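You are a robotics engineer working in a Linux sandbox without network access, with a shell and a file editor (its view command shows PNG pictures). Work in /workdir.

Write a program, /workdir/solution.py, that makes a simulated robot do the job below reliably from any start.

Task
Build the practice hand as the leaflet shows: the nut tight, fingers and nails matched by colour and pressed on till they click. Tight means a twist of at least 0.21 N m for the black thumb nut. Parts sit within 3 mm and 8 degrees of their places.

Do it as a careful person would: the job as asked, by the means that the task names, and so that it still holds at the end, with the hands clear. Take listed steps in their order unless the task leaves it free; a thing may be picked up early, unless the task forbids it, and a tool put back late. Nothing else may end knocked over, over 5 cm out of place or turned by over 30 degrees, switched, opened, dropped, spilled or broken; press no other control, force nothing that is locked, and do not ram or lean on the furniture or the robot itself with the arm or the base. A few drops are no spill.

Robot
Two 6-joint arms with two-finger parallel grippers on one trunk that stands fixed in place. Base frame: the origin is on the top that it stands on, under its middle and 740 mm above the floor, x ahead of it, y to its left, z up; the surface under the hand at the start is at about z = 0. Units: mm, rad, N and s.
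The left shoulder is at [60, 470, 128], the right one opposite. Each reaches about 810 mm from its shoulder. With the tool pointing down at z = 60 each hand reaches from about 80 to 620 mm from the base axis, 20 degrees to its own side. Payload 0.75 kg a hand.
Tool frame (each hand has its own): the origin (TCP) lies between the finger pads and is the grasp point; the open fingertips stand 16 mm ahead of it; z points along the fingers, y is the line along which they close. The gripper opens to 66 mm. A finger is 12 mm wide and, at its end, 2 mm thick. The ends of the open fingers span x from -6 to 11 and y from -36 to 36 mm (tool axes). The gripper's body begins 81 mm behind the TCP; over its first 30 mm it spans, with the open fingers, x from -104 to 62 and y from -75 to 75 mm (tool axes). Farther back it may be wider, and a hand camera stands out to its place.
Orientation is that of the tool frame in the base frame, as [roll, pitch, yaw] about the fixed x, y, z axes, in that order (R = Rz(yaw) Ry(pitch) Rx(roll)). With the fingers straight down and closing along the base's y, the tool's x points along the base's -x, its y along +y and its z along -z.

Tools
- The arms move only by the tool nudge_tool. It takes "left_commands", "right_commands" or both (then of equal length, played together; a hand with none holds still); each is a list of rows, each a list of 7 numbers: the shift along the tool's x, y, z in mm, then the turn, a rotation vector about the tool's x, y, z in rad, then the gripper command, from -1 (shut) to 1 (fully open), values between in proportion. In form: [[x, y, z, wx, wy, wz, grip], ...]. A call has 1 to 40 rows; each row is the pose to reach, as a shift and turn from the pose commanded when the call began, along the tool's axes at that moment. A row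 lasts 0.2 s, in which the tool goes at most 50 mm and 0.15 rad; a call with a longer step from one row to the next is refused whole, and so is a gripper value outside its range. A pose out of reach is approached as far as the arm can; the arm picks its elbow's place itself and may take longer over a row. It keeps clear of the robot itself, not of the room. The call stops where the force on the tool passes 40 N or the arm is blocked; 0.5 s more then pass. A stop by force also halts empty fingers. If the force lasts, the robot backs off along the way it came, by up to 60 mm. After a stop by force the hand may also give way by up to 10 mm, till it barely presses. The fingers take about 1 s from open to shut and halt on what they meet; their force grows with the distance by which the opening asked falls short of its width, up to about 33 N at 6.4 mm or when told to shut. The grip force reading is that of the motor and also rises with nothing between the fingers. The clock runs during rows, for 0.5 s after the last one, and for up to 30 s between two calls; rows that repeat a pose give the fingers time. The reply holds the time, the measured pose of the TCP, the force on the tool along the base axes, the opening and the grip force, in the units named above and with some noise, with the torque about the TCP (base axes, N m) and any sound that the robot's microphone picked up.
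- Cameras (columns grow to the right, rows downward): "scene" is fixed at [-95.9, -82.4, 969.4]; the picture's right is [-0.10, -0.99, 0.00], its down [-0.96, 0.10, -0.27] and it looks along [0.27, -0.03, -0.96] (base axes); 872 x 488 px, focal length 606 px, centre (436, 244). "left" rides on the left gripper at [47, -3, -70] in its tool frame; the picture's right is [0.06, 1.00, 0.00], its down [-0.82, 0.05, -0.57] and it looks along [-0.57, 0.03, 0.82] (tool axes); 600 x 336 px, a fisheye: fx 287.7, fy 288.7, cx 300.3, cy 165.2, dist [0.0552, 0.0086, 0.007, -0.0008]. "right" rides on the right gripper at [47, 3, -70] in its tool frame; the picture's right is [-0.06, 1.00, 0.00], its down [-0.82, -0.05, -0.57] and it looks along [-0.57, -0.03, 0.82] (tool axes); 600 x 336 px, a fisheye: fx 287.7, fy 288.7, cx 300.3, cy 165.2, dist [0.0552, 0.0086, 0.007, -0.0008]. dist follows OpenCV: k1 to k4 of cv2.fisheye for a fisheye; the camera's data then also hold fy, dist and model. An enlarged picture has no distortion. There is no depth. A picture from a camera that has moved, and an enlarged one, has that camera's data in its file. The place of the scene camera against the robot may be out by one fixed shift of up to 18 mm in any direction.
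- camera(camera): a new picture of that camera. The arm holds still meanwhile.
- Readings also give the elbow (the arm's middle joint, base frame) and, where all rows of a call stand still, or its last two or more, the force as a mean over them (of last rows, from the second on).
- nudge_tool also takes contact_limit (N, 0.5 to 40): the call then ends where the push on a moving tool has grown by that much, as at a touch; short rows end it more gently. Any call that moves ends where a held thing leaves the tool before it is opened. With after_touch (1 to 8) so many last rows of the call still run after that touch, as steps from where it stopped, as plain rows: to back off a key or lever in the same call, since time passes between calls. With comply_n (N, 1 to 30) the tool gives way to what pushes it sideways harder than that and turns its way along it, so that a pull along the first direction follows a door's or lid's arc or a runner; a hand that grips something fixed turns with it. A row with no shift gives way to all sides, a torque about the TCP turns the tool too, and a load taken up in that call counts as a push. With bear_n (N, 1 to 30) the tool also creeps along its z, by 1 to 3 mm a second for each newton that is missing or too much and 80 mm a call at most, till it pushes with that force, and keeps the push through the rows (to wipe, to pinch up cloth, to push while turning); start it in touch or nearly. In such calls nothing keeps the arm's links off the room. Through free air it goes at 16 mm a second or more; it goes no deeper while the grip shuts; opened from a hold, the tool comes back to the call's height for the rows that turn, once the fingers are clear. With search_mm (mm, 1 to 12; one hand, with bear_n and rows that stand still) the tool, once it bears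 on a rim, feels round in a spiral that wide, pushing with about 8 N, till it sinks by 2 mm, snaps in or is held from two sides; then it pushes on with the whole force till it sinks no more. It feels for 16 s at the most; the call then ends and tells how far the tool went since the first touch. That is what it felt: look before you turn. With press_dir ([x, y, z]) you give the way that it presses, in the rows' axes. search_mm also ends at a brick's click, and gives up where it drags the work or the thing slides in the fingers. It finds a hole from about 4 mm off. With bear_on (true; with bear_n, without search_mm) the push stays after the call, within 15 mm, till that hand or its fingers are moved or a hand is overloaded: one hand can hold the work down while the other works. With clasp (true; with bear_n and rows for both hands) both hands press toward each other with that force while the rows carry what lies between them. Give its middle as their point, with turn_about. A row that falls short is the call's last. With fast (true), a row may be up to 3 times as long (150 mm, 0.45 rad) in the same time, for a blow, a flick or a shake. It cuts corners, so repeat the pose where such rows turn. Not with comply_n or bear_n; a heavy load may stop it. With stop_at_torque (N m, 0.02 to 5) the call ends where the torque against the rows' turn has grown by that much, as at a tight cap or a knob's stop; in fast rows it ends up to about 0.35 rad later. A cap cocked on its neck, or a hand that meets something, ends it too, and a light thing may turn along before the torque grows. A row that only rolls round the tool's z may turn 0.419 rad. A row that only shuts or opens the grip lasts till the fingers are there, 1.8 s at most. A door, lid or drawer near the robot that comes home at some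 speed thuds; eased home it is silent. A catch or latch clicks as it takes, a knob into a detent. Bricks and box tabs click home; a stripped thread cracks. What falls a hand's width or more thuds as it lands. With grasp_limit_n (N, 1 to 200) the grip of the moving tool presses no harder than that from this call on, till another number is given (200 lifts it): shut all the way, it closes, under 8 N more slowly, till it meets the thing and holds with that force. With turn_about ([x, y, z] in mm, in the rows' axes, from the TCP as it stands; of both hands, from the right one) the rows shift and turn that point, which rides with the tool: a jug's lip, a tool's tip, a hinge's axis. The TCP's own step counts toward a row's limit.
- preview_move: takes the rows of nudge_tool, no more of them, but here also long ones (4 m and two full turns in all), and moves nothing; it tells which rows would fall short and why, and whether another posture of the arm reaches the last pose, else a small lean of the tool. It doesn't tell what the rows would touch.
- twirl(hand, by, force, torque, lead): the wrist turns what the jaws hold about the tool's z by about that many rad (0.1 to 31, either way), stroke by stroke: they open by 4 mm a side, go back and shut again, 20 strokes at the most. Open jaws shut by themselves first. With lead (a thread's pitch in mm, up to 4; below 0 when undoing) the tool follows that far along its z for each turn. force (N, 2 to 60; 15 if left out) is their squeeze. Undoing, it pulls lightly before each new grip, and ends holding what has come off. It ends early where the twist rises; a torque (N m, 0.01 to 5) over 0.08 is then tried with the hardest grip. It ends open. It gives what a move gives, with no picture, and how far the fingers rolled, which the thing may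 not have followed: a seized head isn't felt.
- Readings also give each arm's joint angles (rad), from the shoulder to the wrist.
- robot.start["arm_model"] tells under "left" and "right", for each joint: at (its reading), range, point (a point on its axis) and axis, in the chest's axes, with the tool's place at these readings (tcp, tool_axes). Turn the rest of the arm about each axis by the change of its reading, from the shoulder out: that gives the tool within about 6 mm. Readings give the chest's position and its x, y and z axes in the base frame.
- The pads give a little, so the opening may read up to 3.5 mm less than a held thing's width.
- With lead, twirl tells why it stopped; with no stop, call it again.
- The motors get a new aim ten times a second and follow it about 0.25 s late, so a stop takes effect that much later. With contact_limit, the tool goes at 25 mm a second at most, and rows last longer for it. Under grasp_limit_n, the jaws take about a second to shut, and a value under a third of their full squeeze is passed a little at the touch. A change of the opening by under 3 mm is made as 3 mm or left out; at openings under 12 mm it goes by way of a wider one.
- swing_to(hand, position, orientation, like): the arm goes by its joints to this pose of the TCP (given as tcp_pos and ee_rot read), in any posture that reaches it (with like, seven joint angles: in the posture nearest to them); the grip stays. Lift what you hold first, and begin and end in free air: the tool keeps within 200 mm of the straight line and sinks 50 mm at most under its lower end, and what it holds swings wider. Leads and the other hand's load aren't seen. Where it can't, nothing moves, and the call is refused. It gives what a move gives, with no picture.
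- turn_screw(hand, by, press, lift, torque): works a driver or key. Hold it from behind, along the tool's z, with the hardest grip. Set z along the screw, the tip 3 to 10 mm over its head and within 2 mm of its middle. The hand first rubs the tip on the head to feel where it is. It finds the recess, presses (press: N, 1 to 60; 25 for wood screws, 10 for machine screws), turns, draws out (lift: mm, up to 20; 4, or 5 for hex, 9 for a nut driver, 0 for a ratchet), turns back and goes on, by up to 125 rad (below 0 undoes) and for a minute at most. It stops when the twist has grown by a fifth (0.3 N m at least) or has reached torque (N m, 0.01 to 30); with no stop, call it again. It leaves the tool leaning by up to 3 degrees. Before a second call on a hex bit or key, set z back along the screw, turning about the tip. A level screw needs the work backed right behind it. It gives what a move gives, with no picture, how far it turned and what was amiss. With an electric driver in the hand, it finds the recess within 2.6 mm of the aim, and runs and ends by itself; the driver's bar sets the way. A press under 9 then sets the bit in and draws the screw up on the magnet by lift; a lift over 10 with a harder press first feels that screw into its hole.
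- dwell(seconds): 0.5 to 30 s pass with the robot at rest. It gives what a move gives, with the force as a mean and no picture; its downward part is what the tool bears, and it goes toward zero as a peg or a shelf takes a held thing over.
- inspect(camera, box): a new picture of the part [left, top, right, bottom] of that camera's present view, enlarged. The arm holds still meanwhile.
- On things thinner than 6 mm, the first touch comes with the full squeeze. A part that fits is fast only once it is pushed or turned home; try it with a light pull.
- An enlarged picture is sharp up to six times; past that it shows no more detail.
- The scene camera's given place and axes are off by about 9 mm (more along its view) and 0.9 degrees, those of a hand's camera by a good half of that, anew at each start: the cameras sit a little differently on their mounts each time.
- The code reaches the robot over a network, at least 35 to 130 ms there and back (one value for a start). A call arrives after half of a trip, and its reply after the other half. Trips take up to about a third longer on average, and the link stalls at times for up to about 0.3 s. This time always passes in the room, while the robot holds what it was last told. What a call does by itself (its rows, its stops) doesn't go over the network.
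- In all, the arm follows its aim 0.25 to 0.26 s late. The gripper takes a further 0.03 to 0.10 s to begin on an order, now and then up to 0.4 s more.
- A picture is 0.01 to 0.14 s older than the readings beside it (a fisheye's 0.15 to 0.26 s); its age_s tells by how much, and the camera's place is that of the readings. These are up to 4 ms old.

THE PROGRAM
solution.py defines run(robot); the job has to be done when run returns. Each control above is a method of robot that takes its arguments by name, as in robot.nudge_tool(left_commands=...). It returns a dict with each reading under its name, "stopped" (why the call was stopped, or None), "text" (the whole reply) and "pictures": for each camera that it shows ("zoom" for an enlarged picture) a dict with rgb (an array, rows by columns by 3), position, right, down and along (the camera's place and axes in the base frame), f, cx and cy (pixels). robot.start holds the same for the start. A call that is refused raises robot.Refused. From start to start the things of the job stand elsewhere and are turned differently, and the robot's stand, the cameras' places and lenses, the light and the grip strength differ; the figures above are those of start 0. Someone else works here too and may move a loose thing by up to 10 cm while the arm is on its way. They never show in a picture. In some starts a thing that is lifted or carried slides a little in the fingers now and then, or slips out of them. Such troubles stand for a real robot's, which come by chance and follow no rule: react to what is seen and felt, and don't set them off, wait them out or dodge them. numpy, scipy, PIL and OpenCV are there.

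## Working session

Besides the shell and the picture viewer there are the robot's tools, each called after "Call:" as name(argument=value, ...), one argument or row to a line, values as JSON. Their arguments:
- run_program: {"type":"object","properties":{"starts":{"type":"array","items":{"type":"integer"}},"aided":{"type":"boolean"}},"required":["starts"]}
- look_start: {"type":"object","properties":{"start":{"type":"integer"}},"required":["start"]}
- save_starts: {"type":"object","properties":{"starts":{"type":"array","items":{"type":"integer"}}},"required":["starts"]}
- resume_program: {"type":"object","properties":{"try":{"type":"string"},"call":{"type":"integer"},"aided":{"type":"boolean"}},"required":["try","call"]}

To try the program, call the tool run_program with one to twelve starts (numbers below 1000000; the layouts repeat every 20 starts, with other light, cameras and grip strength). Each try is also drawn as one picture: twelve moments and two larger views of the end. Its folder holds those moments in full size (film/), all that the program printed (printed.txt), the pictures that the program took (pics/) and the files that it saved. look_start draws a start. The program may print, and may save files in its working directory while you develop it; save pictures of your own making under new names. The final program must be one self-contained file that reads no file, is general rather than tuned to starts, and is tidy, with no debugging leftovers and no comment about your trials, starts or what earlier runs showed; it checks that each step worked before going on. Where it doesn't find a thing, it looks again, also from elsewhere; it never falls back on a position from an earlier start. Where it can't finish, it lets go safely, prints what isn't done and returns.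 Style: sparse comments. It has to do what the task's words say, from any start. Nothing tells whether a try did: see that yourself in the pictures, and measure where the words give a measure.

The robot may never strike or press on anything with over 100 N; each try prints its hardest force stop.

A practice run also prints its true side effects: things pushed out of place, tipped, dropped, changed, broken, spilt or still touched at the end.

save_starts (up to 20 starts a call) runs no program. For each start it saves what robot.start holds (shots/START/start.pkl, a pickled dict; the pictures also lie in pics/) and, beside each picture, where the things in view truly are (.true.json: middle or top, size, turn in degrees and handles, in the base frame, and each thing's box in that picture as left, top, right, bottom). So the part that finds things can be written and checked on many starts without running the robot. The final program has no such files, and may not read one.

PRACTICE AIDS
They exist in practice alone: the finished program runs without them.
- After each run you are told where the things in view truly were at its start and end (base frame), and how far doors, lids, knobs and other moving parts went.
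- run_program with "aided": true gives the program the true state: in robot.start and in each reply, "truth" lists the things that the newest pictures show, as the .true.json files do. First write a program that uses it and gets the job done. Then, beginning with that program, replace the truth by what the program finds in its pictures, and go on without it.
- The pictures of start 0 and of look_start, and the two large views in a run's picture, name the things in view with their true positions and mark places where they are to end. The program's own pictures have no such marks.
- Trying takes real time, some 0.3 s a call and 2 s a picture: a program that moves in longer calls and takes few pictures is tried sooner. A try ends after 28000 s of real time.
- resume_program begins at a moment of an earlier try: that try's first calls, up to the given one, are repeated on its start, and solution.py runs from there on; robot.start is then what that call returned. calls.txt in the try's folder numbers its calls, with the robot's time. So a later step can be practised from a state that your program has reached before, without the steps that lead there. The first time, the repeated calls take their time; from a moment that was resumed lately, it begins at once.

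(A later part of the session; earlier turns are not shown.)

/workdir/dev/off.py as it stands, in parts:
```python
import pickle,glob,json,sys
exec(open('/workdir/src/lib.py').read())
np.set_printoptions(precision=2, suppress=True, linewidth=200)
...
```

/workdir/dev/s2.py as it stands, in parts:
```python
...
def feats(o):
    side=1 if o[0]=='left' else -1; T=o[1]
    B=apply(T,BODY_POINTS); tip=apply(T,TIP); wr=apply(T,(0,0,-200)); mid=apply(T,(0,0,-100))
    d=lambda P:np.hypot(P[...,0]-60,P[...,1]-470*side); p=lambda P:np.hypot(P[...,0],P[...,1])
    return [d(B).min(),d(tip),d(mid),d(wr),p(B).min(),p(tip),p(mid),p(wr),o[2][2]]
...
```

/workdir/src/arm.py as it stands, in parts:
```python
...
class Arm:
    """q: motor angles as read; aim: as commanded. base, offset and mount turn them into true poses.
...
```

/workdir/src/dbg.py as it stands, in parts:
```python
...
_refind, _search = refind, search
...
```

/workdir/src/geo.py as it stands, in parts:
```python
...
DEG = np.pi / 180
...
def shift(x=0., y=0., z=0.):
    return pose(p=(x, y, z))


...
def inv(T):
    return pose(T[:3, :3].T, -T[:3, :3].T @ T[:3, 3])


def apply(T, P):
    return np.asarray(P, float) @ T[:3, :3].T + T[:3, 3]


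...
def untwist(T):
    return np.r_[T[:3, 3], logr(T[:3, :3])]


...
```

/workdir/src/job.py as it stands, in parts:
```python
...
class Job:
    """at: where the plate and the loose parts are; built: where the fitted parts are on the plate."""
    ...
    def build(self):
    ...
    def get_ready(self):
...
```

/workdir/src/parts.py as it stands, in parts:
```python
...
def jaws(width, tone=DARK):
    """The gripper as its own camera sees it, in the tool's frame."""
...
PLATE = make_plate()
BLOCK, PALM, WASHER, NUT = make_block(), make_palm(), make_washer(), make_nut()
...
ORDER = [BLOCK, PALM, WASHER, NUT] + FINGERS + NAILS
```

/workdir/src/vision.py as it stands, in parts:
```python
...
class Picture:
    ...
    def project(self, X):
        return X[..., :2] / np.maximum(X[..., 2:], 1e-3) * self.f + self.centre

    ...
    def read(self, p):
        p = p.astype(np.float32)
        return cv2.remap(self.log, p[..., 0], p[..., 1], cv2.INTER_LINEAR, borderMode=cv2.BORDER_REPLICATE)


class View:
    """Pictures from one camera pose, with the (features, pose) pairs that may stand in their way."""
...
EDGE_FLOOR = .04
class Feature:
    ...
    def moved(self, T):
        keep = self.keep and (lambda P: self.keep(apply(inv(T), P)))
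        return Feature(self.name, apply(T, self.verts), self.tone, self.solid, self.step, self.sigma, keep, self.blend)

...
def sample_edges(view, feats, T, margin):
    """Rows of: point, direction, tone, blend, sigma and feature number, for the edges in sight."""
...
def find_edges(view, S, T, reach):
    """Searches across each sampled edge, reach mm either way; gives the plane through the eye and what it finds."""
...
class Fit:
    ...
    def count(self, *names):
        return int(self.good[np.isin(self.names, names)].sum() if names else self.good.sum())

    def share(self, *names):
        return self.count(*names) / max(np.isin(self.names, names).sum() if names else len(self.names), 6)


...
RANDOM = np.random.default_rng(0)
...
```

```bash
mkdir -p /workdir/dev; cat > /workdir/dev/replay.py <<'E'
"""Replays a logged run through a version of the code; hooks may evaluate alternatives."""
import pickle,glob,json,sys,cv2,numpy as np
def load_code(ver):
    G={}
    src=''.join(open(f'/workdir/src/{f}{ver}.py').read() for f in ('geo','vision','parts','arm','find','job'))
    exec(compile(src,'sol','exec'),G); G['time']=type('T',(),{'sleep':staticmethod(lambda s:None)})
    return G
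class Done(BaseException): pass
class Replay:
    class Refused(Exception): pass
    def __init__(s,run,last=10**9):
        s.L=pickle.load(open(f'/workdir/runs/{run}/log.pkl','rb')); s.i=0; s.last=last
        s.key=lambda p:(p['f'],p['cx'],p['cy'],tuple(p['position'])); s.F={}
        for f in sorted(glob.glob(f'/workdir/runs/{run}/pics/*.png'),key=lambda f:int(f.split('/')[-1].split('_')[0])):
            if not f.split('/')[-1].startswith('000'): s.F.setdefault(s.key(json.load(open(f[:-3]+'json'))),[]).append(f)
        s.start=dict(s.L[0][2]); s.start['pictures']={k:dict(p,rgb=np.zeros((488,872,0))) for k,p in s.start['pictures'].items()}
    def __getattr__(s,name):
        def call(**k):
            s.i+=1
            if s.i>=min(len(s.L),s.last): raise Done('end')
            n,kk,r=s.L[s.i]
            if n!=name: raise Done(f'diverged at {s.i}: {name} vs {n}')
            if isinstance(r,str): raise s.Refused(r)
            if n=='inspect':
                p=dict(r['pictures']['zoom']); p['rgb']=cv2.imread(s.F[s.key(p)].pop(0))[:,:,::-1]; r=dict(r,pictures={'zoom':p})
            return r
        return call
E
cat > /workdir/dev/rp1.py <<'E'
exec(open('/workdir/dev/replay.py').read())
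run=sys.argv[1]; G=load_code('_v7'); globals().update({k:v for k,v in G.items() if k not in('run','__builtins__')})
np.set_printoptions(precision=2, suppress=True, linewidth=200)
robot=Replay(run,int(sys.argv[2]) if len(sys.argv)>2 else 10**9); job=Job(robot); _refind=G['refind']; out=[]
def refind2(view,feats,T,sigma,pivot=(0,0,0),*a,**k):
    r=_refind(view,feats,T,sigma,pivot,*a,**k)
    if 'gap' in k and NUT not in job.todo:
        st=RANDOM.bit_generator.state
        hand=[f.moved(U) for p,U in job.built.items() if p is not PLATE for f in p.features]
        h=_refind(view,hand,T,sigma,pivot,*a,**k); RANDOM.bit_generator.state=st
        d=untwist(inv(r.T@shift(*pivot))@h.T@shift(*pivot))/np.repeat([1,DEG],3)
        print(robot.i,job.todo[0].name if job.todo else '-',bool(job.busy.load),sigma[0],f'all {r.share():.2f} hand {h.share():.2f} n {h.count()}',d,flush=True)
    return r
G['refind']=refind2
try: job.get_ready(); job.build()
except Done as e: print(e)
E
cd /workdir/runs; (timeout 560 python3 ../dev/rp1.py 057_start39 900 > /tmp/rp39.txt 2>&1 &) ; timeout 560 python3 ../dev/rp1.py 057_start30 > /tmp/rp30.txt 2>&1; cat /tmp/rp39.txt; echo; cat /tmp/rp30.txt
```

```text
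353 blue finger True 2 all 0.87 hand 0.91 n 228 [ 0.06  0.19  0.63  0.35 -0.12  0.14]
359 blue finger True 2 all 0.81 hand 0.84 n 161 [-0.01 -0.09 -0.38 -0.21  0.17 -0.07]
371 blue finger True 2 all 0.70 hand 0.80 n 126 [-0.23 -0.07 -0.53 -0.04  0.35 -0.01]
377 blue finger False 2 all 0.70 hand 0.81 n 257 [-0.07  0.   -0.18 -0.01  0.14  0.02]
383 blue finger False 2 all 0.63 hand 0.68 n 245 [-0.68 -0.2  -0.72 -0.65  0.09  0.43]
396 blue finger False 2 all 0.74 hand 0.79 n 330 [-0.53 -0.12 -0.8  -0.47  0.    0.28]
423 green finger True 2 all 0.79 hand 0.85 n 335 [ 0.    0.1   0.22 -0.46  0.09  0.19]
427 green finger True 2 all 0.83 hand 0.86 n 306 [-0.2   0.06  0.03 -0.01 -0.29  0.3 ]
434 green finger True 2 all 0.71 hand 0.86 n 307 [-0.02 -0.03 -0.04  0.03 -0.17 -0.  ]
440 green finger False 2 all 0.68 hand 0.84 n 299 [ 0.1   0.25  0.11 -0.85  0.66  0.15]
446 green finger False 2 all 0.57 hand 0.74 n 247 [ 0.02 -0.   -0.07 -0.21 -0.21 -0.02]
458 green finger False 2 all 0.55 hand 0.80 n 281 [ 0.04 -0.05  0.69  0.12  0.82  0.2 ]
483 yellow finger True 2 all 0.74 hand 0.88 n 358 [ 0.05 -0.01 -0.08 -0.33 -0.38 -0.07]
488 yellow finger True 2 all 0.77 hand 0.86 n 318 [-0.    0.01  0.06 -0.1   0.07  0.02]
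499 yellow finger True 2 all 0.77 hand 0.86 n 303 [ 0.02  0.    0.02 -0.13 -0.04 -0.03]
505 yellow finger False 2 all 0.73 hand 0.88 n 345 [ 0.    0.03 -0.03 -0.1  -0.06 -0.01]
511 yellow finger False 2 all 0.58 hand 0.75 n 258 [-0.01 -0.01  0.05 -0.04  0.13  0.03]
523 yellow finger False 2 all 0.60 hand 0.79 n 295 [-0.03 -0.07  0.2   0.07  0.09  0.04]
549 orange finger True 2 all 0.71 hand 0.86 n 384 [-0.03  0.   -0.01 -0.09  0.2   0.04]
553 orange finger True 2 all 0.72 hand 0.85 n 294 [ 0.06  0.02  0.01 -0.27 -0.37 -0.04]
561 orange finger True 2 all 0.71 hand 0.80 n 246 [-0.02  0.   -0.14 -0.7  -0.07  0.15]
567 orange finger False 2 all 0.70 hand 0.84 n 334 [-0.    0.1  -0.12 -0.26 -0.3  -0.04]
573 orange finger False 2 all 0.58 hand 0.69 n 314 [ 0.04  0.05 -0.12  0.16 -0.04  0.03]
584 orange finger False 2 all 0.58 hand 0.70 n 333 [ 0.03  0.01 -0.11  0.11 -0.04  0.02]
611 pink finger True 2 all 0.73 hand 0.83 n 436 [ 0.01 -0.01  0.08 -0.08 -0.03  0.  ]
615 pink finger True 2 all 0.73 hand 0.83 n 309 [ 0.   -0.08  0.33 -0.32  0.41  0.07]
622 pink finger True 2 all 0.74 hand 0.83 n 271 [ 0.03 -0.03  0.13 -0.11  0.16  0.07]
628 pink finger False 2 all 0.66 hand 0.78 n 348 [ 0.16 -0.04  0.55 -0.3   0.19  0.07]
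634 pink finger False 2 all 0.60 hand 0.69 n 361 [ 0.03 -0.04  0.06 -0.04  0.04  0.03]
649 pink finger False 2 all 0.63 hand 0.72 n 410 [ 0.03 -0.04  0.06 -0.    0.03  0.02]
676 blue nail True 2 all 0.60 hand 0.76 n 292 [-0.07  0.08  0.29  0.33 -0.14  0.07]
680 blue nail True 2 all 0.54 hand 0.70 n 285 [ 0.13 -0.05 -0.07 -0.04  0.06 -0.03]
706 blue nail True 2 all 0.54 hand 0.69 n 275 [ 0.09 -0.05 -0.16 -0.13  0.05 -0.03]
712 blue nail False 2 all 0.60 hand 0.75 n 361 [ 0.07  0.   -0.07 -0.08  0.08 -0.03]
738 green nail True 2 all 0.50 hand 0.60 n 237 [-0.05  0.02  0.13  0.14 -0.02  0.02]
743 green nail True 2 all 0.53 hand 0.65 n 264 [-0.02  0.01  0.02 -0.08  0.03 -0.02]
752 green nail True 2 all 0.53 hand 0.64 n 253 [ 0.01 -0.05  0.01  0.16 -0.05  0.01]
758 green nail False 2 all 0.57 hand 0.69 n 361 [-0.   -0.03  0.04  0.11 -0.02  0.02]
764 green nail False 2 all 0.69 hand 0.76 n 508 [-0.03  0.    0.14  0.07  0.03  0.01]
775 green nail False 2 all 0.67 hand 0.73 n 556 [-0.01  0.01 -0.01 -0.03  0.02  0.  ]
801 yellow nail True 2 all 0.40 hand 0.47 n 212 [-0.21  0.01  0.3  -0.06  0.09  0.02]
801 yellow nail True 7 all 0.40 hand 0.46 n 210 [-0.24  0.04  0.35 -0.04  0.09 -0.07]
809 yellow nail True 2 all 0.38 hand 0.42 n 192 [-0.3  -2.16  0.97 -0.34  0.52  1.37]
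809 yellow nail True 7 all 0.39 hand 0.46 n 209 [ 0.2   0.04 -0.24 -0.03 -0.05  0.08]
817 yellow nail True 2 all 0.53 hand 0.60 n 301 [-0.06  0.01  0.03 -0.04  0.04 -0.11]
822 yellow nail True 2 all 0.41 hand 0.52 n 223 [ 0.05  0.05 -0.05 -0.14  0.01 -0.04]
822 yellow nail True 7 all 0.41 hand 0.51 n 222 [ 0.25  0.17 -0.54 -0.02 -0.15  0.04]
830 yellow nail True 2 all 0.37 hand 0.55 n 264 [-1.31 -6.48 -0.23 -0.44 -0.14  1.76]
830 yellow nail True 7 all 0.47 hand 0.58 n 277 [ 0.07 -0.03  0.02 -0.01  0.    0.16]
838 yellow nail True 2 all 0.58 hand 0.69 n 367 [-0.04 -0.02  0.06  0.19  0.01  0.01]
848 yellow nail True 2 all 0.40 hand 0.49 n 205 [ 0.08 -0.12 -0.23  0.02 -0.08  0.04]
848 yellow nail True 7 all 0.38 hand 0.49 n 204 [-0.17 -0.59  0.47  0.41  0.14  0.39]
856 yellow nail True 2 all 0.35 hand 0.41 n 195 [-1.16 -6.34 -0.73 -1.06 -0.09  1.38]
856 yellow nail True 7 all 0.39 hand 0.40 n 190 [-0.27  0.08  0.23 -0.58  0.2  -0.56]
864 yellow nail True 2 all 0.45 hand 0.54 n 279 [-0.02 -0.06  0.09  0.26  0.09  0.08]
864 yellow nail True 7 all 0.43 hand 0.53 n 271 [ 0.1   0.03 -0.2  -0.16  0.   -0.02]
Once more: the hand on the plate was not recognised.
end

362 blue finger True 2 all 0.81 hand 0.93 n 214 [-0.27  0.69  0.55 -0.34 -0.62  0.59]
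373 blue finger True 2 all 0.78 hand 0.83 n 144 [-0.09 -0.08 -0.19 -0.16  0.08  0.07]
384 blue finger True 2 all 0.74 hand 0.83 n 111 [-0.15 -0.17 -0.44 -0.41  0.07  0.14]
390 blue finger False 2 all 0.73 hand 0.84 n 248 [ 0.09 -0.01 -0.06 -0.16 -0.01 -0.05]
396 blue finger False 2 all 0.73 hand 0.71 n 244 [-0.43 -0.12 -0.44 -0.35  0.06  0.34]
413 blue finger False 2 all 0.76 hand 0.78 n 318 [-0.56 -0.31 -0.28 -0.03  0.09  0.33]
445 green finger True 2 all 0.80 hand 0.79 n 304 [ 0.    0.04  0.08 -0.17  0.06  0.08]
451 green finger True 2 all 0.81 hand 0.86 n 309 [-0.23  0.09  0.28  0.13 -0.21  0.31]
464 green finger True 2 all 0.75 hand 0.83 n 298 [ 0.02  0.05  0.04 -0.13  0.01  0.03]
470 green finger False 2 all 0.74 hand 0.87 n 311 [-0.03  0.07  0.01 -0.19 -0.04  0.07]
476 green finger False 2 all 0.68 hand 0.84 n 284 [-0.14 -0.04  0.64  0.14  0.83  0.3 ]
490 green finger False 2 all 0.68 hand 0.84 n 285 [-0.04 -0.06  1.19  0.1   0.96  0.22]
515 yellow finger True 2 all 0.86 hand 0.89 n 358 [ 0.06  0.02  0.26 -0.44 -0.26  0.07]
520 yellow finger True 2 all 0.83 hand 0.88 n 312 [ 0.01  0.03  0.22 -0.12  0.16  0.05]
527 yellow finger True 2 all 0.79 hand 0.86 n 292 [ 0.01  0.08  0.24 -0.17  0.14  0.08]
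533 yellow finger False 2 all 0.80 hand 0.90 n 348 [ 0.06  0.05  0.66 -0.19  0.42  0.1 ]
539 yellow finger False 2 all 0.68 hand 0.83 n 288 [-0.12 -0.07  0.58  0.29  0.65  0.18]
553 yellow finger False 2 all 0.64 hand 0.81 n 302 [-0.08 -0.68  2.02 -0.07  1.14  0.45]
582 orange finger True 2 all 0.75 hand 0.88 n 367 [ 0.03 -0.03  0.64 -0.67 -0.03 -0.01]
587 orange finger True 2 all 0.76 hand 0.84 n 275 [ 0.09 -0.01  0.34 -0.33 -0.09  0.06]
595 orange finger True 2 all 0.80 hand 0.83 n 243 [ 0.11  0.03  0.24 -0.34 -0.31  0.08]
601 orange finger False 2 all 0.77 hand 0.81 n 322 [ 0.06  0.14  0.29 -0.5  -0.28  0.02]
607 orange finger False 2 all 0.74 hand 0.75 n 314 [ 0.08 -1.28  1.5  -0.3   0.84  0.53]
618 orange finger False 2 all 0.73 hand 0.80 n 378 [ 0.23 -1.28  2.18 -0.39  0.97  0.48]
646 pink finger True 2 all 0.72 hand 0.78 n 388 [-0.1  -0.11  1.24 -0.97  0.22 -0.06]
652 pink finger True 2 all 0.82 hand 0.84 n 310 [-0.17  0.28 -0.5   0.05  0.38  0.15]
660 pink finger True 2 all 0.86 hand 0.87 n 280 [ 0.08  0.07  0.   -0.18 -0.41 -0.02]
666 pink finger False 2 all 0.73 hand 0.77 n 327 [ 0.53 -0.03  0.45 -0.55  0.52  0.7 ]
672 pink finger False 2 all 0.74 hand 0.73 n 397 [ 0.08 -0.57  0.76 -0.19  0.42  0.24]
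682 pink finger False 2 all 0.73 hand 0.74 n 435 [ 0.16 -0.54  1.08 -0.33  0.47  0.21]
707 blue nail True 2 all 0.69 hand 0.75 n 231 [ 0.39 -0.11 -0.59 -0.73  0.56 -0.27]
711 blue nail True 2 all 0.66 hand 0.70 n 236 [-0.13 -0.07 -0.27 -0.21 -0.03  0.09]
734 blue nail True 2 all 0.65 hand 0.70 n 227 [-0.06 -0.27 -0.43 -0.2  -0.05  0.1 ]
740 blue nail False 2 all 0.70 hand 0.80 n 339 [ 0.02 -0.22 -0.51 -0.23 -0.05  0.07]
747 blue nail False 2 all 0.68 hand 0.72 n 458 [ 0.2  -0.13  0.58  0.88  0.2   0.03]
763 blue nail False 2 all 0.71 hand 0.80 n 349 [-0.03 -0.16 -0.35 -0.21  0.01  0.07]
792 green nail True 2 all 0.58 hand 0.64 n 265 [ 0.11 -0.16 -0.4  -0.44  0.04  0.  ]
796 green nail True 2 all 0.57 hand 0.66 n 258 [ 0.08 -0.18 -0.37 -0.22 -0.03  0.01]
805 green nail True 2 all 0.55 hand 0.66 n 256 [-0.01 -0.2  -0.24 -0.03 -0.07  0.04]
811 green nail False 2 all 0.64 hand 0.72 n 366 [-0.02  0.13  0.12 -0.14  0.12 -0.1 ]
817 green nail False 2 all 0.70 hand 0.76 n 506 [-0.11 -0.   -0.74 -0.62 -0.05 -0.05]
829 green nail False 2 all 0.70 hand 0.72 n 504 [-0.02 -0.03  0.38  0.24  0.08  0.02]
854 yellow nail True 2 all 0.48 hand 0.53 n 236 [-0.47  0.09  0.65  0.01  0.18 -0.01]
860 yellow nail True 2 all 0.53 hand 0.62 n 268 [-0.15 -0.19  0.38  0.01  0.13  0.08]
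870 yellow nail True 2 all 0.53 hand 0.59 n 248 [-0.07 -0.03  0.18 -0.14  0.08  0.  ]
876 yellow nail False 2 all 0.61 hand 0.66 n 386 [ 0.07  0.17 -0.12 -0.47  0.06 -0.09]
882 yellow nail False 2 all 0.71 hand 0.76 n 474 [ 0.02  0.05 -0.01 -0.14  0.01 -0.05]
893 yellow nail False 2 all 0.72 hand 0.76 n 530 [-0.07  0.08  0.14 -0.26  0.1  -0.05]
915 orange nail True 2 all 0.59 hand 0.60 n 273 [ 0.25 -0.05 -0.5  -0.29 -0.18  0.03]
920 orange nail True 2 all 0.59 hand 0.64 n 276 [-0.29 -0.38  0.38 -0.46  0.03  0.19]
932 orange nail True 2 all 0.61 hand 0.63 n 270 [-0.22 -0.62  0.75 -0.08  0.23  0.26]
938 orange nail False 2 all 0.62 hand 0.70 n 390 [-0.28 -0.2   0.93 -0.99  0.18  0.01]
963 pink nail True 2 all 0.63 hand 0.66 n 303 [ 0.05 -0.09  0.27 -0.12  0.07  0.09]
969 pink nail True 2 all 0.70 hand 0.72 n 374 [ 0.04 -0.01 -0.07  0.11  0.03  0.04]
995 pink nail True 2 all 0.71 hand 0.72 n 371 [ 0.1   0.04 -0.25  0.28  0.01  0.09]
1001 pink nail False 2 all 0.72 hand 0.74 n 426 [-0.09  0.11  0.42 -1.   -0.18 -0.09]
1007 pink nail False 2 all 0.66 hand 0.74 n 399 [-0.25 -1.33  2.24 -0.45  0.66  0.48]
1017 pink nail False 2 all 0.68 hand 0.71 n 460 [ 0.09 -1.22  2.43 -0.59  0.64  0.4 ]
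```

```bash
cd /workdir/runs; cat /workdir/dev/ov.py; python3 /workdir/dev/ov.py 057_start39 153:2,162:2 2 1000 | tail -1
```

```text
import sys,glob,cv2,numpy as np
sys.path.insert(0,'/workdir/dev'); from pv import sheet
ims=[];lab=[]
for a in sys.argv[2].split(','):
    n,*k=a.split(':'); f=glob.glob(f'{sys.argv[1]}/ov/{int(n):03d}_*')[0]; im=cv2.imread(f)[:,:,::-1]
    for j in (map(int,k) if k else range(im.shape[1]//600)): ims.append(im[:,600*j:600*j+600]); lab.append(f'{n}:{j}')
sheet(ims,'/workdir/v/a.png',int(sys.argv[3]) if len(sys.argv)>3 else 3,lab,int(sys.argv[4]) if len(sys.argv)>4 else 450)
```

View /workdir/v/a.png

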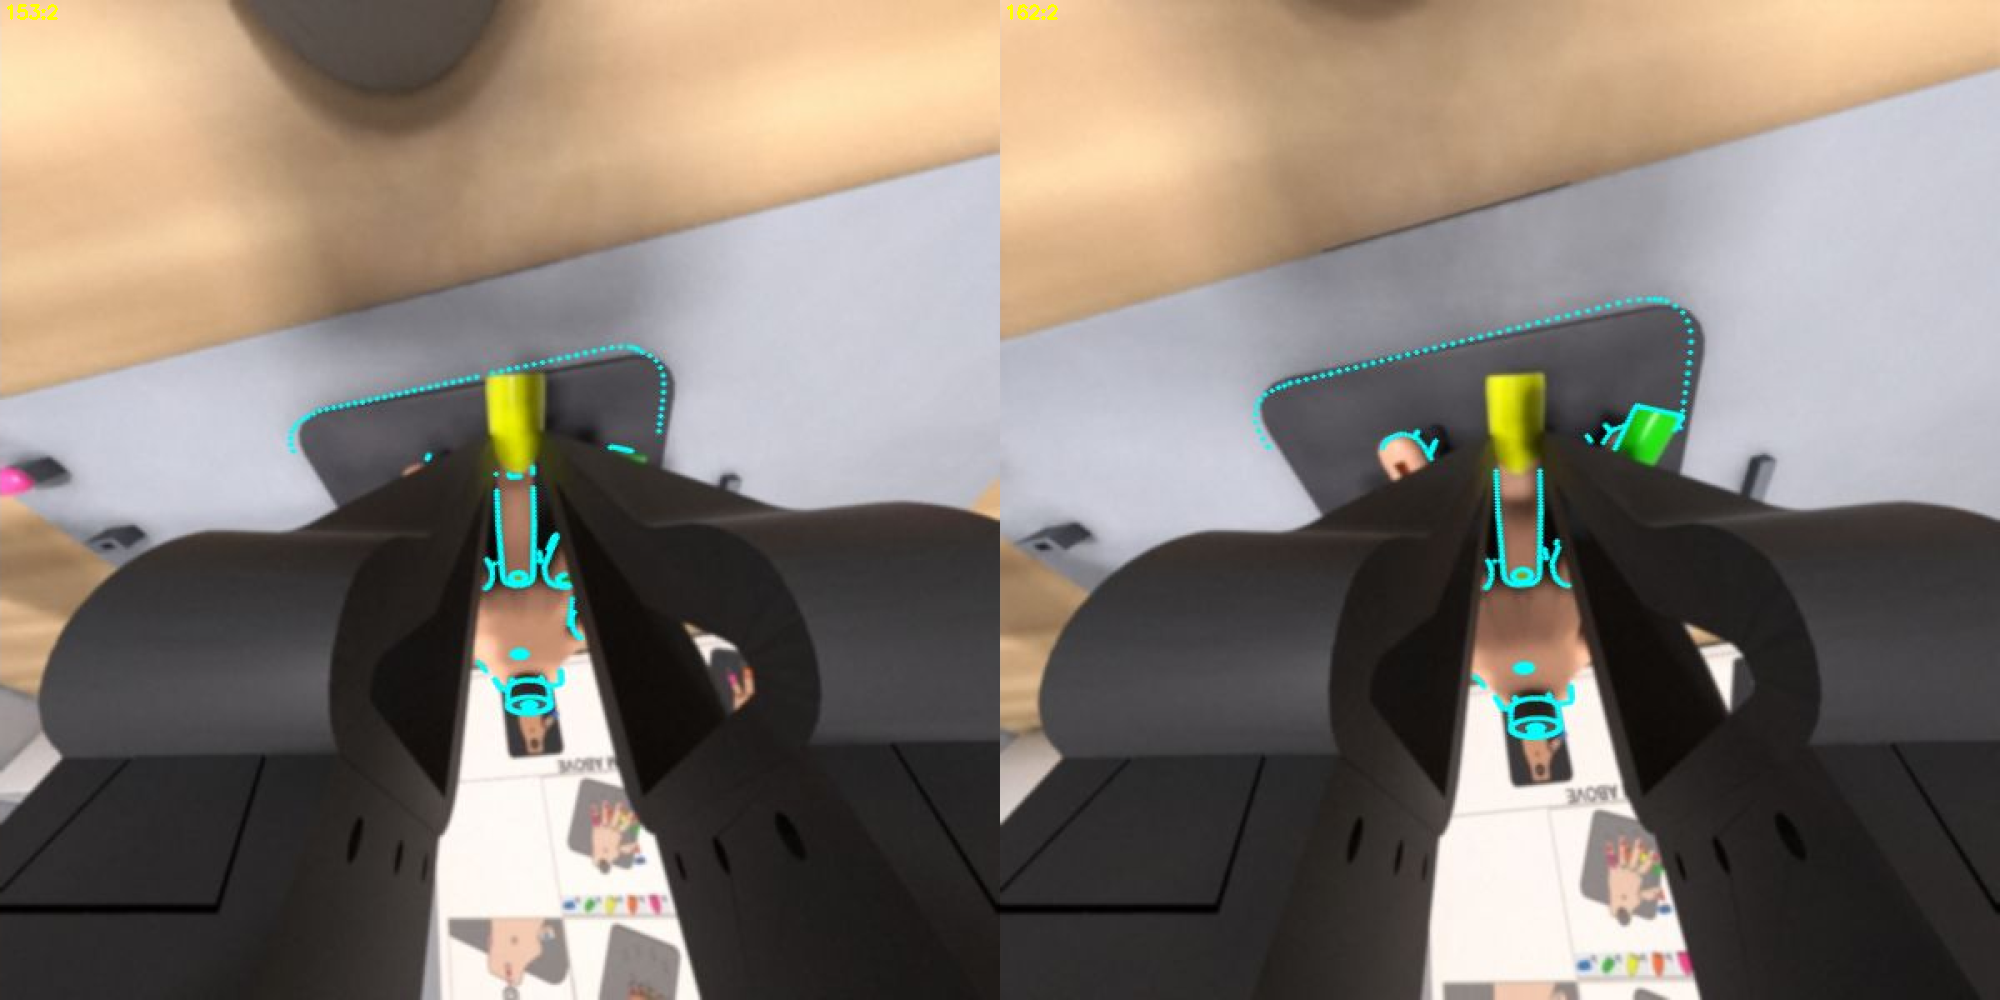

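```bash
cat > /workdir/dev/rp2.py <<'E'
exec(open('/workdir/dev/replay.py').read())
run=sys.argv[1]; G=load_code('_v7'); globals().update({k:v for k,v in G.items() if k not in('run','__builtins__')})
robot=Replay(run,int(sys.argv[2]) if len(sys.argv)>2 else 10**9); job=Job(robot); _refind=G['refind']; out=[]
_init=Picture.__init__
def init(s,p): _init(s,p); s.raw={k:p[k] for k in ('f','cx','cy')}; s.raw['jpg']=cv2.imencode('.png',p['rgb'][:,:,::-1])[1]
Picture.__init__=init
ALL=[PLATE]+ORDER; cur={}
_look=Arm.look
def look(s,*a,**k): cur['arm']=s; return _look(s,*a,**k)
Arm.look=look
def refind2(view,feats,T,sigma,pivot=(0,0,0),*a,**k):
    r=_refind(view,feats,T,sigma,pivot,*a,**k)
    if 'gap' in k and sigma[0]==2:
        arm=cur['arm']
        out.append(dict(i=robot.i,part=job.todo[0].name if job.todo else '-',load=arm.load and arm.load.name,pics=[p.raw for p in view.pictures],cam=view.cam,tool=arm.tool,width=arm.width,
          others=[(next(p.name for p in ALL if p.features is f),U) for f,U in view.others[1:]],built={p.name:U for p,U in job.built.items()},T=T,spot=np.array(pivot),res=r.T,share=r.share(),screwed=NUT not in job.todo))
    return r
G['refind']=refind2
try: job.get_ready(); job.build()
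except Done as e: print(run,e)
pickle.dump(out,open(f'/tmp/sights_{run}.pkl','wb')); print(run,len(out))
E
cd /workdir/runs; (timeout 570 python3 ../dev/rp2.py 057_start39 870; timeout 300 python3 ../dev/rp2.py 057_start33) > /tmp/a.txt 2>&1 & 
cd /workdir/runs; timeout 280 python3 ../dev/rp2.py 057_start30; timeout 280 python3 ../dev/rp2.py 057_start22;  cat /tmp/a.txt
```

```text
057_start30 71
057_start22 71
Once more: the hand on the plate was not recognised.
057_start39 end
057_start39 62
```

```bash
cat > /workdir/dev/sg.py <<'E'
import pickle,sys
exec(open('/workdir/src/lib.py').read())
np.set_printoptions(precision=2, suppress=True, linewidth=200)
BY={p.name:p for p in [PLATE]+ORDER}
def u6(T): return untwist(T)/np.repeat([1,DEG],3)
def sights(run):
    for s in pickle.load(open(f'/tmp/sights_{run}.pkl','rb')):
        s['built']={BY[k]:v for k,v in s['built'].items()}
        s['view']=lambda s=s:View([Picture(dict(p,rgb=cv2.imdecode(p['jpg'],1)[:,:,::-1])) for p in s['pics']],s['cam'],[(jaws(s['width'],None),s['tool'])]+[(BY[n].features,U) for n,U in s['others']])
        yield s
E
cat > /tmp/t1.py <<'E'
exec(open('/workdir/dev/sg.py').read())
import glob
ims=[]
for run,i in (('057_start39',801),('057_start39',822),('057_start30',854)):
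  for s in sights(run):
    if s['i']!=i: continue
    v=s['view'](); feats=[f.moved(U) for p,U in s['built'].items() for f in p.features]; own=np.array([p.name for p,U in s['built'].items() for f in p.features])
    T=s['res']; S=sample_edges(v,feats,T,.47); m,st,gr,seen=find_edges(v,S,T,.5)
    e=((apply(T,S[:,:3])-v.cam[:3,3])*m).sum(1); sig=np.hypot(S[:,10],.35*gr); trust=np.clip(st/EDGE_FLOOR-1,0,1)
    k=S[:,11].astype(int); lab=np.array([own[j]+' '+feats[j].name for j in k])
    print(run,i)
    for n in dict.fromkeys(lab):
        w=(lab==n)&seen
        if w.sum(): print(f'  {n:22s} n {w.sum():3d} trusted {(trust[w]>.3).sum():3d} good {((trust>.3)&(np.abs(e)<2.5*sig))[w].sum():3d} strength {np.median(st[w]):.3f} grain {np.median(gr[w]):.2f}')
    pic=v.pictures[-1]; im=np.clip((np.exp(pic.log)-12)*1.5,0,255).astype(np.uint8)[120:460,200:420]; im=cv2.resize(im,None,fx=3,fy=3,interpolation=cv2.INTER_CUBIC)
    p=pic.project(apply(inv(v.cam)@T,S[:,:3]))
    for q,t,g,sn in zip(p,trust,np.abs(e)<2.5*sig,seen):
        if sn: cv2.circle(im,(int((q[0]-200+.5)*3),int((q[1]-120+.5)*3)),1,(0,255,0) if t>.3 and g else (255,0,0) if t<=.3 else (0,0,255),-1)
    ims.append(im)
cv2.imwrite('/workdir/v/a.png',np.hstack(ims)[:,:,::-1])
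E
cat /workdir/src/lib.py; python3 /tmp/t1.py
```

```text
import pickle,sys,os,json,time
for _f in ('geo','vision','parts','arm','find','job'): exec(open(f'/workdir/src/{_f}.py').read())
057_start39 801
  plate edge             n  62 trusted  25 good  15 strength 0.018 grain 0.71
  plate post             n   8 trusted   6 good   0 strength 0.138 grain 1.09
  plate stud             n  31 trusted  26 good   4 strength 0.218 grain 0.94
  plate pin              n  25 trusted  17 good   0 strength 0.349 grain 0.99
  palm hole              n  28 trusted  28 good  28 strength 0.403 grain 0.99
  palm edge              n  44 trusted  41 good  23 strength 0.095 grain 1.09
  palm tab               n   8 trusted   8 good   8 strength 0.125 grain 0.92
  washer edge            n  10 trusted  10 good   0 strength 0.452 grain 1.20
  thumb nut edge         n  75 trusted  51 good  28 strength 0.231 grain 1.01
  thumb nut face         n  46 trusted  43 good  35 strength 0.227 grain 0.96
  thumb nut hole         n  15 trusted  15 good  10 strength 0.120 grain 0.96
  blue finger edge       n  16 trusted   8 good   1 strength 0.041 grain 1.06
  green finger dot       n  14 trusted  14 good  14 strength 0.401 grain 0.84
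  green finger edge      n  32 trusted   9 good   0 strength 0.004 grain 0.89
  yellow finger dot      n  24 trusted  24 good  24 strength 0.283 grain 0.84
  yellow finger slot     n   7 trusted   7 good   7 strength 0.438 grain 0.07
  yellow finger edge     n  99 trusted  57 good  28 strength 0.126 grain 0.83
  orange finger edge     n  16 trusted   3 good   0 strength 0.033 grain 0.92
  green nail edge        n   9 trusted   9 good   1 strength 0.131 grain 0.63
057_start39 822
  plate edge             n  68 trusted  27 good   9 strength 0.020 grain 0.61
  plate post             n  23 trusted  13 good   0 strength 0.063 grain 0.71
  plate stud             n  31 trusted  31 good   5 strength 0.200 grain 0.78
  plate pin              n  25 trusted  10 good   0 strength 0.000 grain 0.84
  palm hole              n  28 trusted  28 good  26 strength 0.494 grain 0.85
  palm edge              n  36 trusted  31 good  19 strength 0.114 grain 1.03
  palm tab               n   2 trusted   2 good   1 strength 0.089 grain 0.80
  washer edge            n  11 trusted   8 good   0 strength 0.200 grain 1.03
  thumb nut edge         n  75 trusted  58 good  37 strength 0.383 grain 0.85
  thumb nut face         n  46 trusted  46 good  24 strength 0.248 grain 0.80
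  thumb nut hole         n  15 trusted  13 good   9 strength 0.124 grain 0.80
  green finger edge      n  28 trusted   8 good   8 strength 0.016 grain 0.77
  yellow finger dot      n  24 trusted  24 good  20 strength 0.382 grain 0.71
  yellow finger edge     n  89 trusted  36 good  21 strength 0.027 grain 0.71
  orange finger edge     n  29 trusted  15 good  14 strength 0.061 grain 0.62
  green nail edge        n  38 trusted  38 good  38 strength 0.398 grain 0.48
057_start30 854
  plate edge             n  54 trusted  37 good  25 strength 0.473 grain 0.69
  plate post             n   5 trusted   5 good   0 strength 0.444 grain 1.08
  plate stud             n  31 trusted  23 good   4 strength 0.227 grain 0.90
  plate pin              n  25 trusted  20 good   0 strength 0.429 grain 0.96
  palm hole              n  28 trusted  28 good  28 strength 0.515 grain 0.96
  palm edge              n  46 trusted  38 good  19 strength 0.112 grain 1.05
  palm tab               n   8 trusted   8 good   1 strength 0.140 grain 0.91
  washer edge            n   8 trusted   5 good   0 strength 0.281 grain 1.14
  thumb nut edge         n  75 trusted  59 good  40 strength 0.412 grain 0.97
  thumb nut face         n  46 trusted  46 good  36 strength 0.400 grain 0.93
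  thumb nut hole         n  15 trusted  15 good   9 strength 0.146 grain 0.92
  green finger edge      n  19 trusted   5 good   1 strength 0.023 grain 0.88
  yellow finger dot      n  24 trusted  24 good  23 strength 0.297 grain 0.81
  yellow finger slot     n  13 trusted  13 good  13 strength 0.846 grain 0.07
  yellow finger edge     n 104 trusted  87 good  40 strength 0.139 grain 0.79
  orange finger dot      n  16 trusted  16 good  16 strength 0.326 grain 0.82
  orange finger edge     n  34 trusted  29 good   8 strength 0.090 grain 0.87
```

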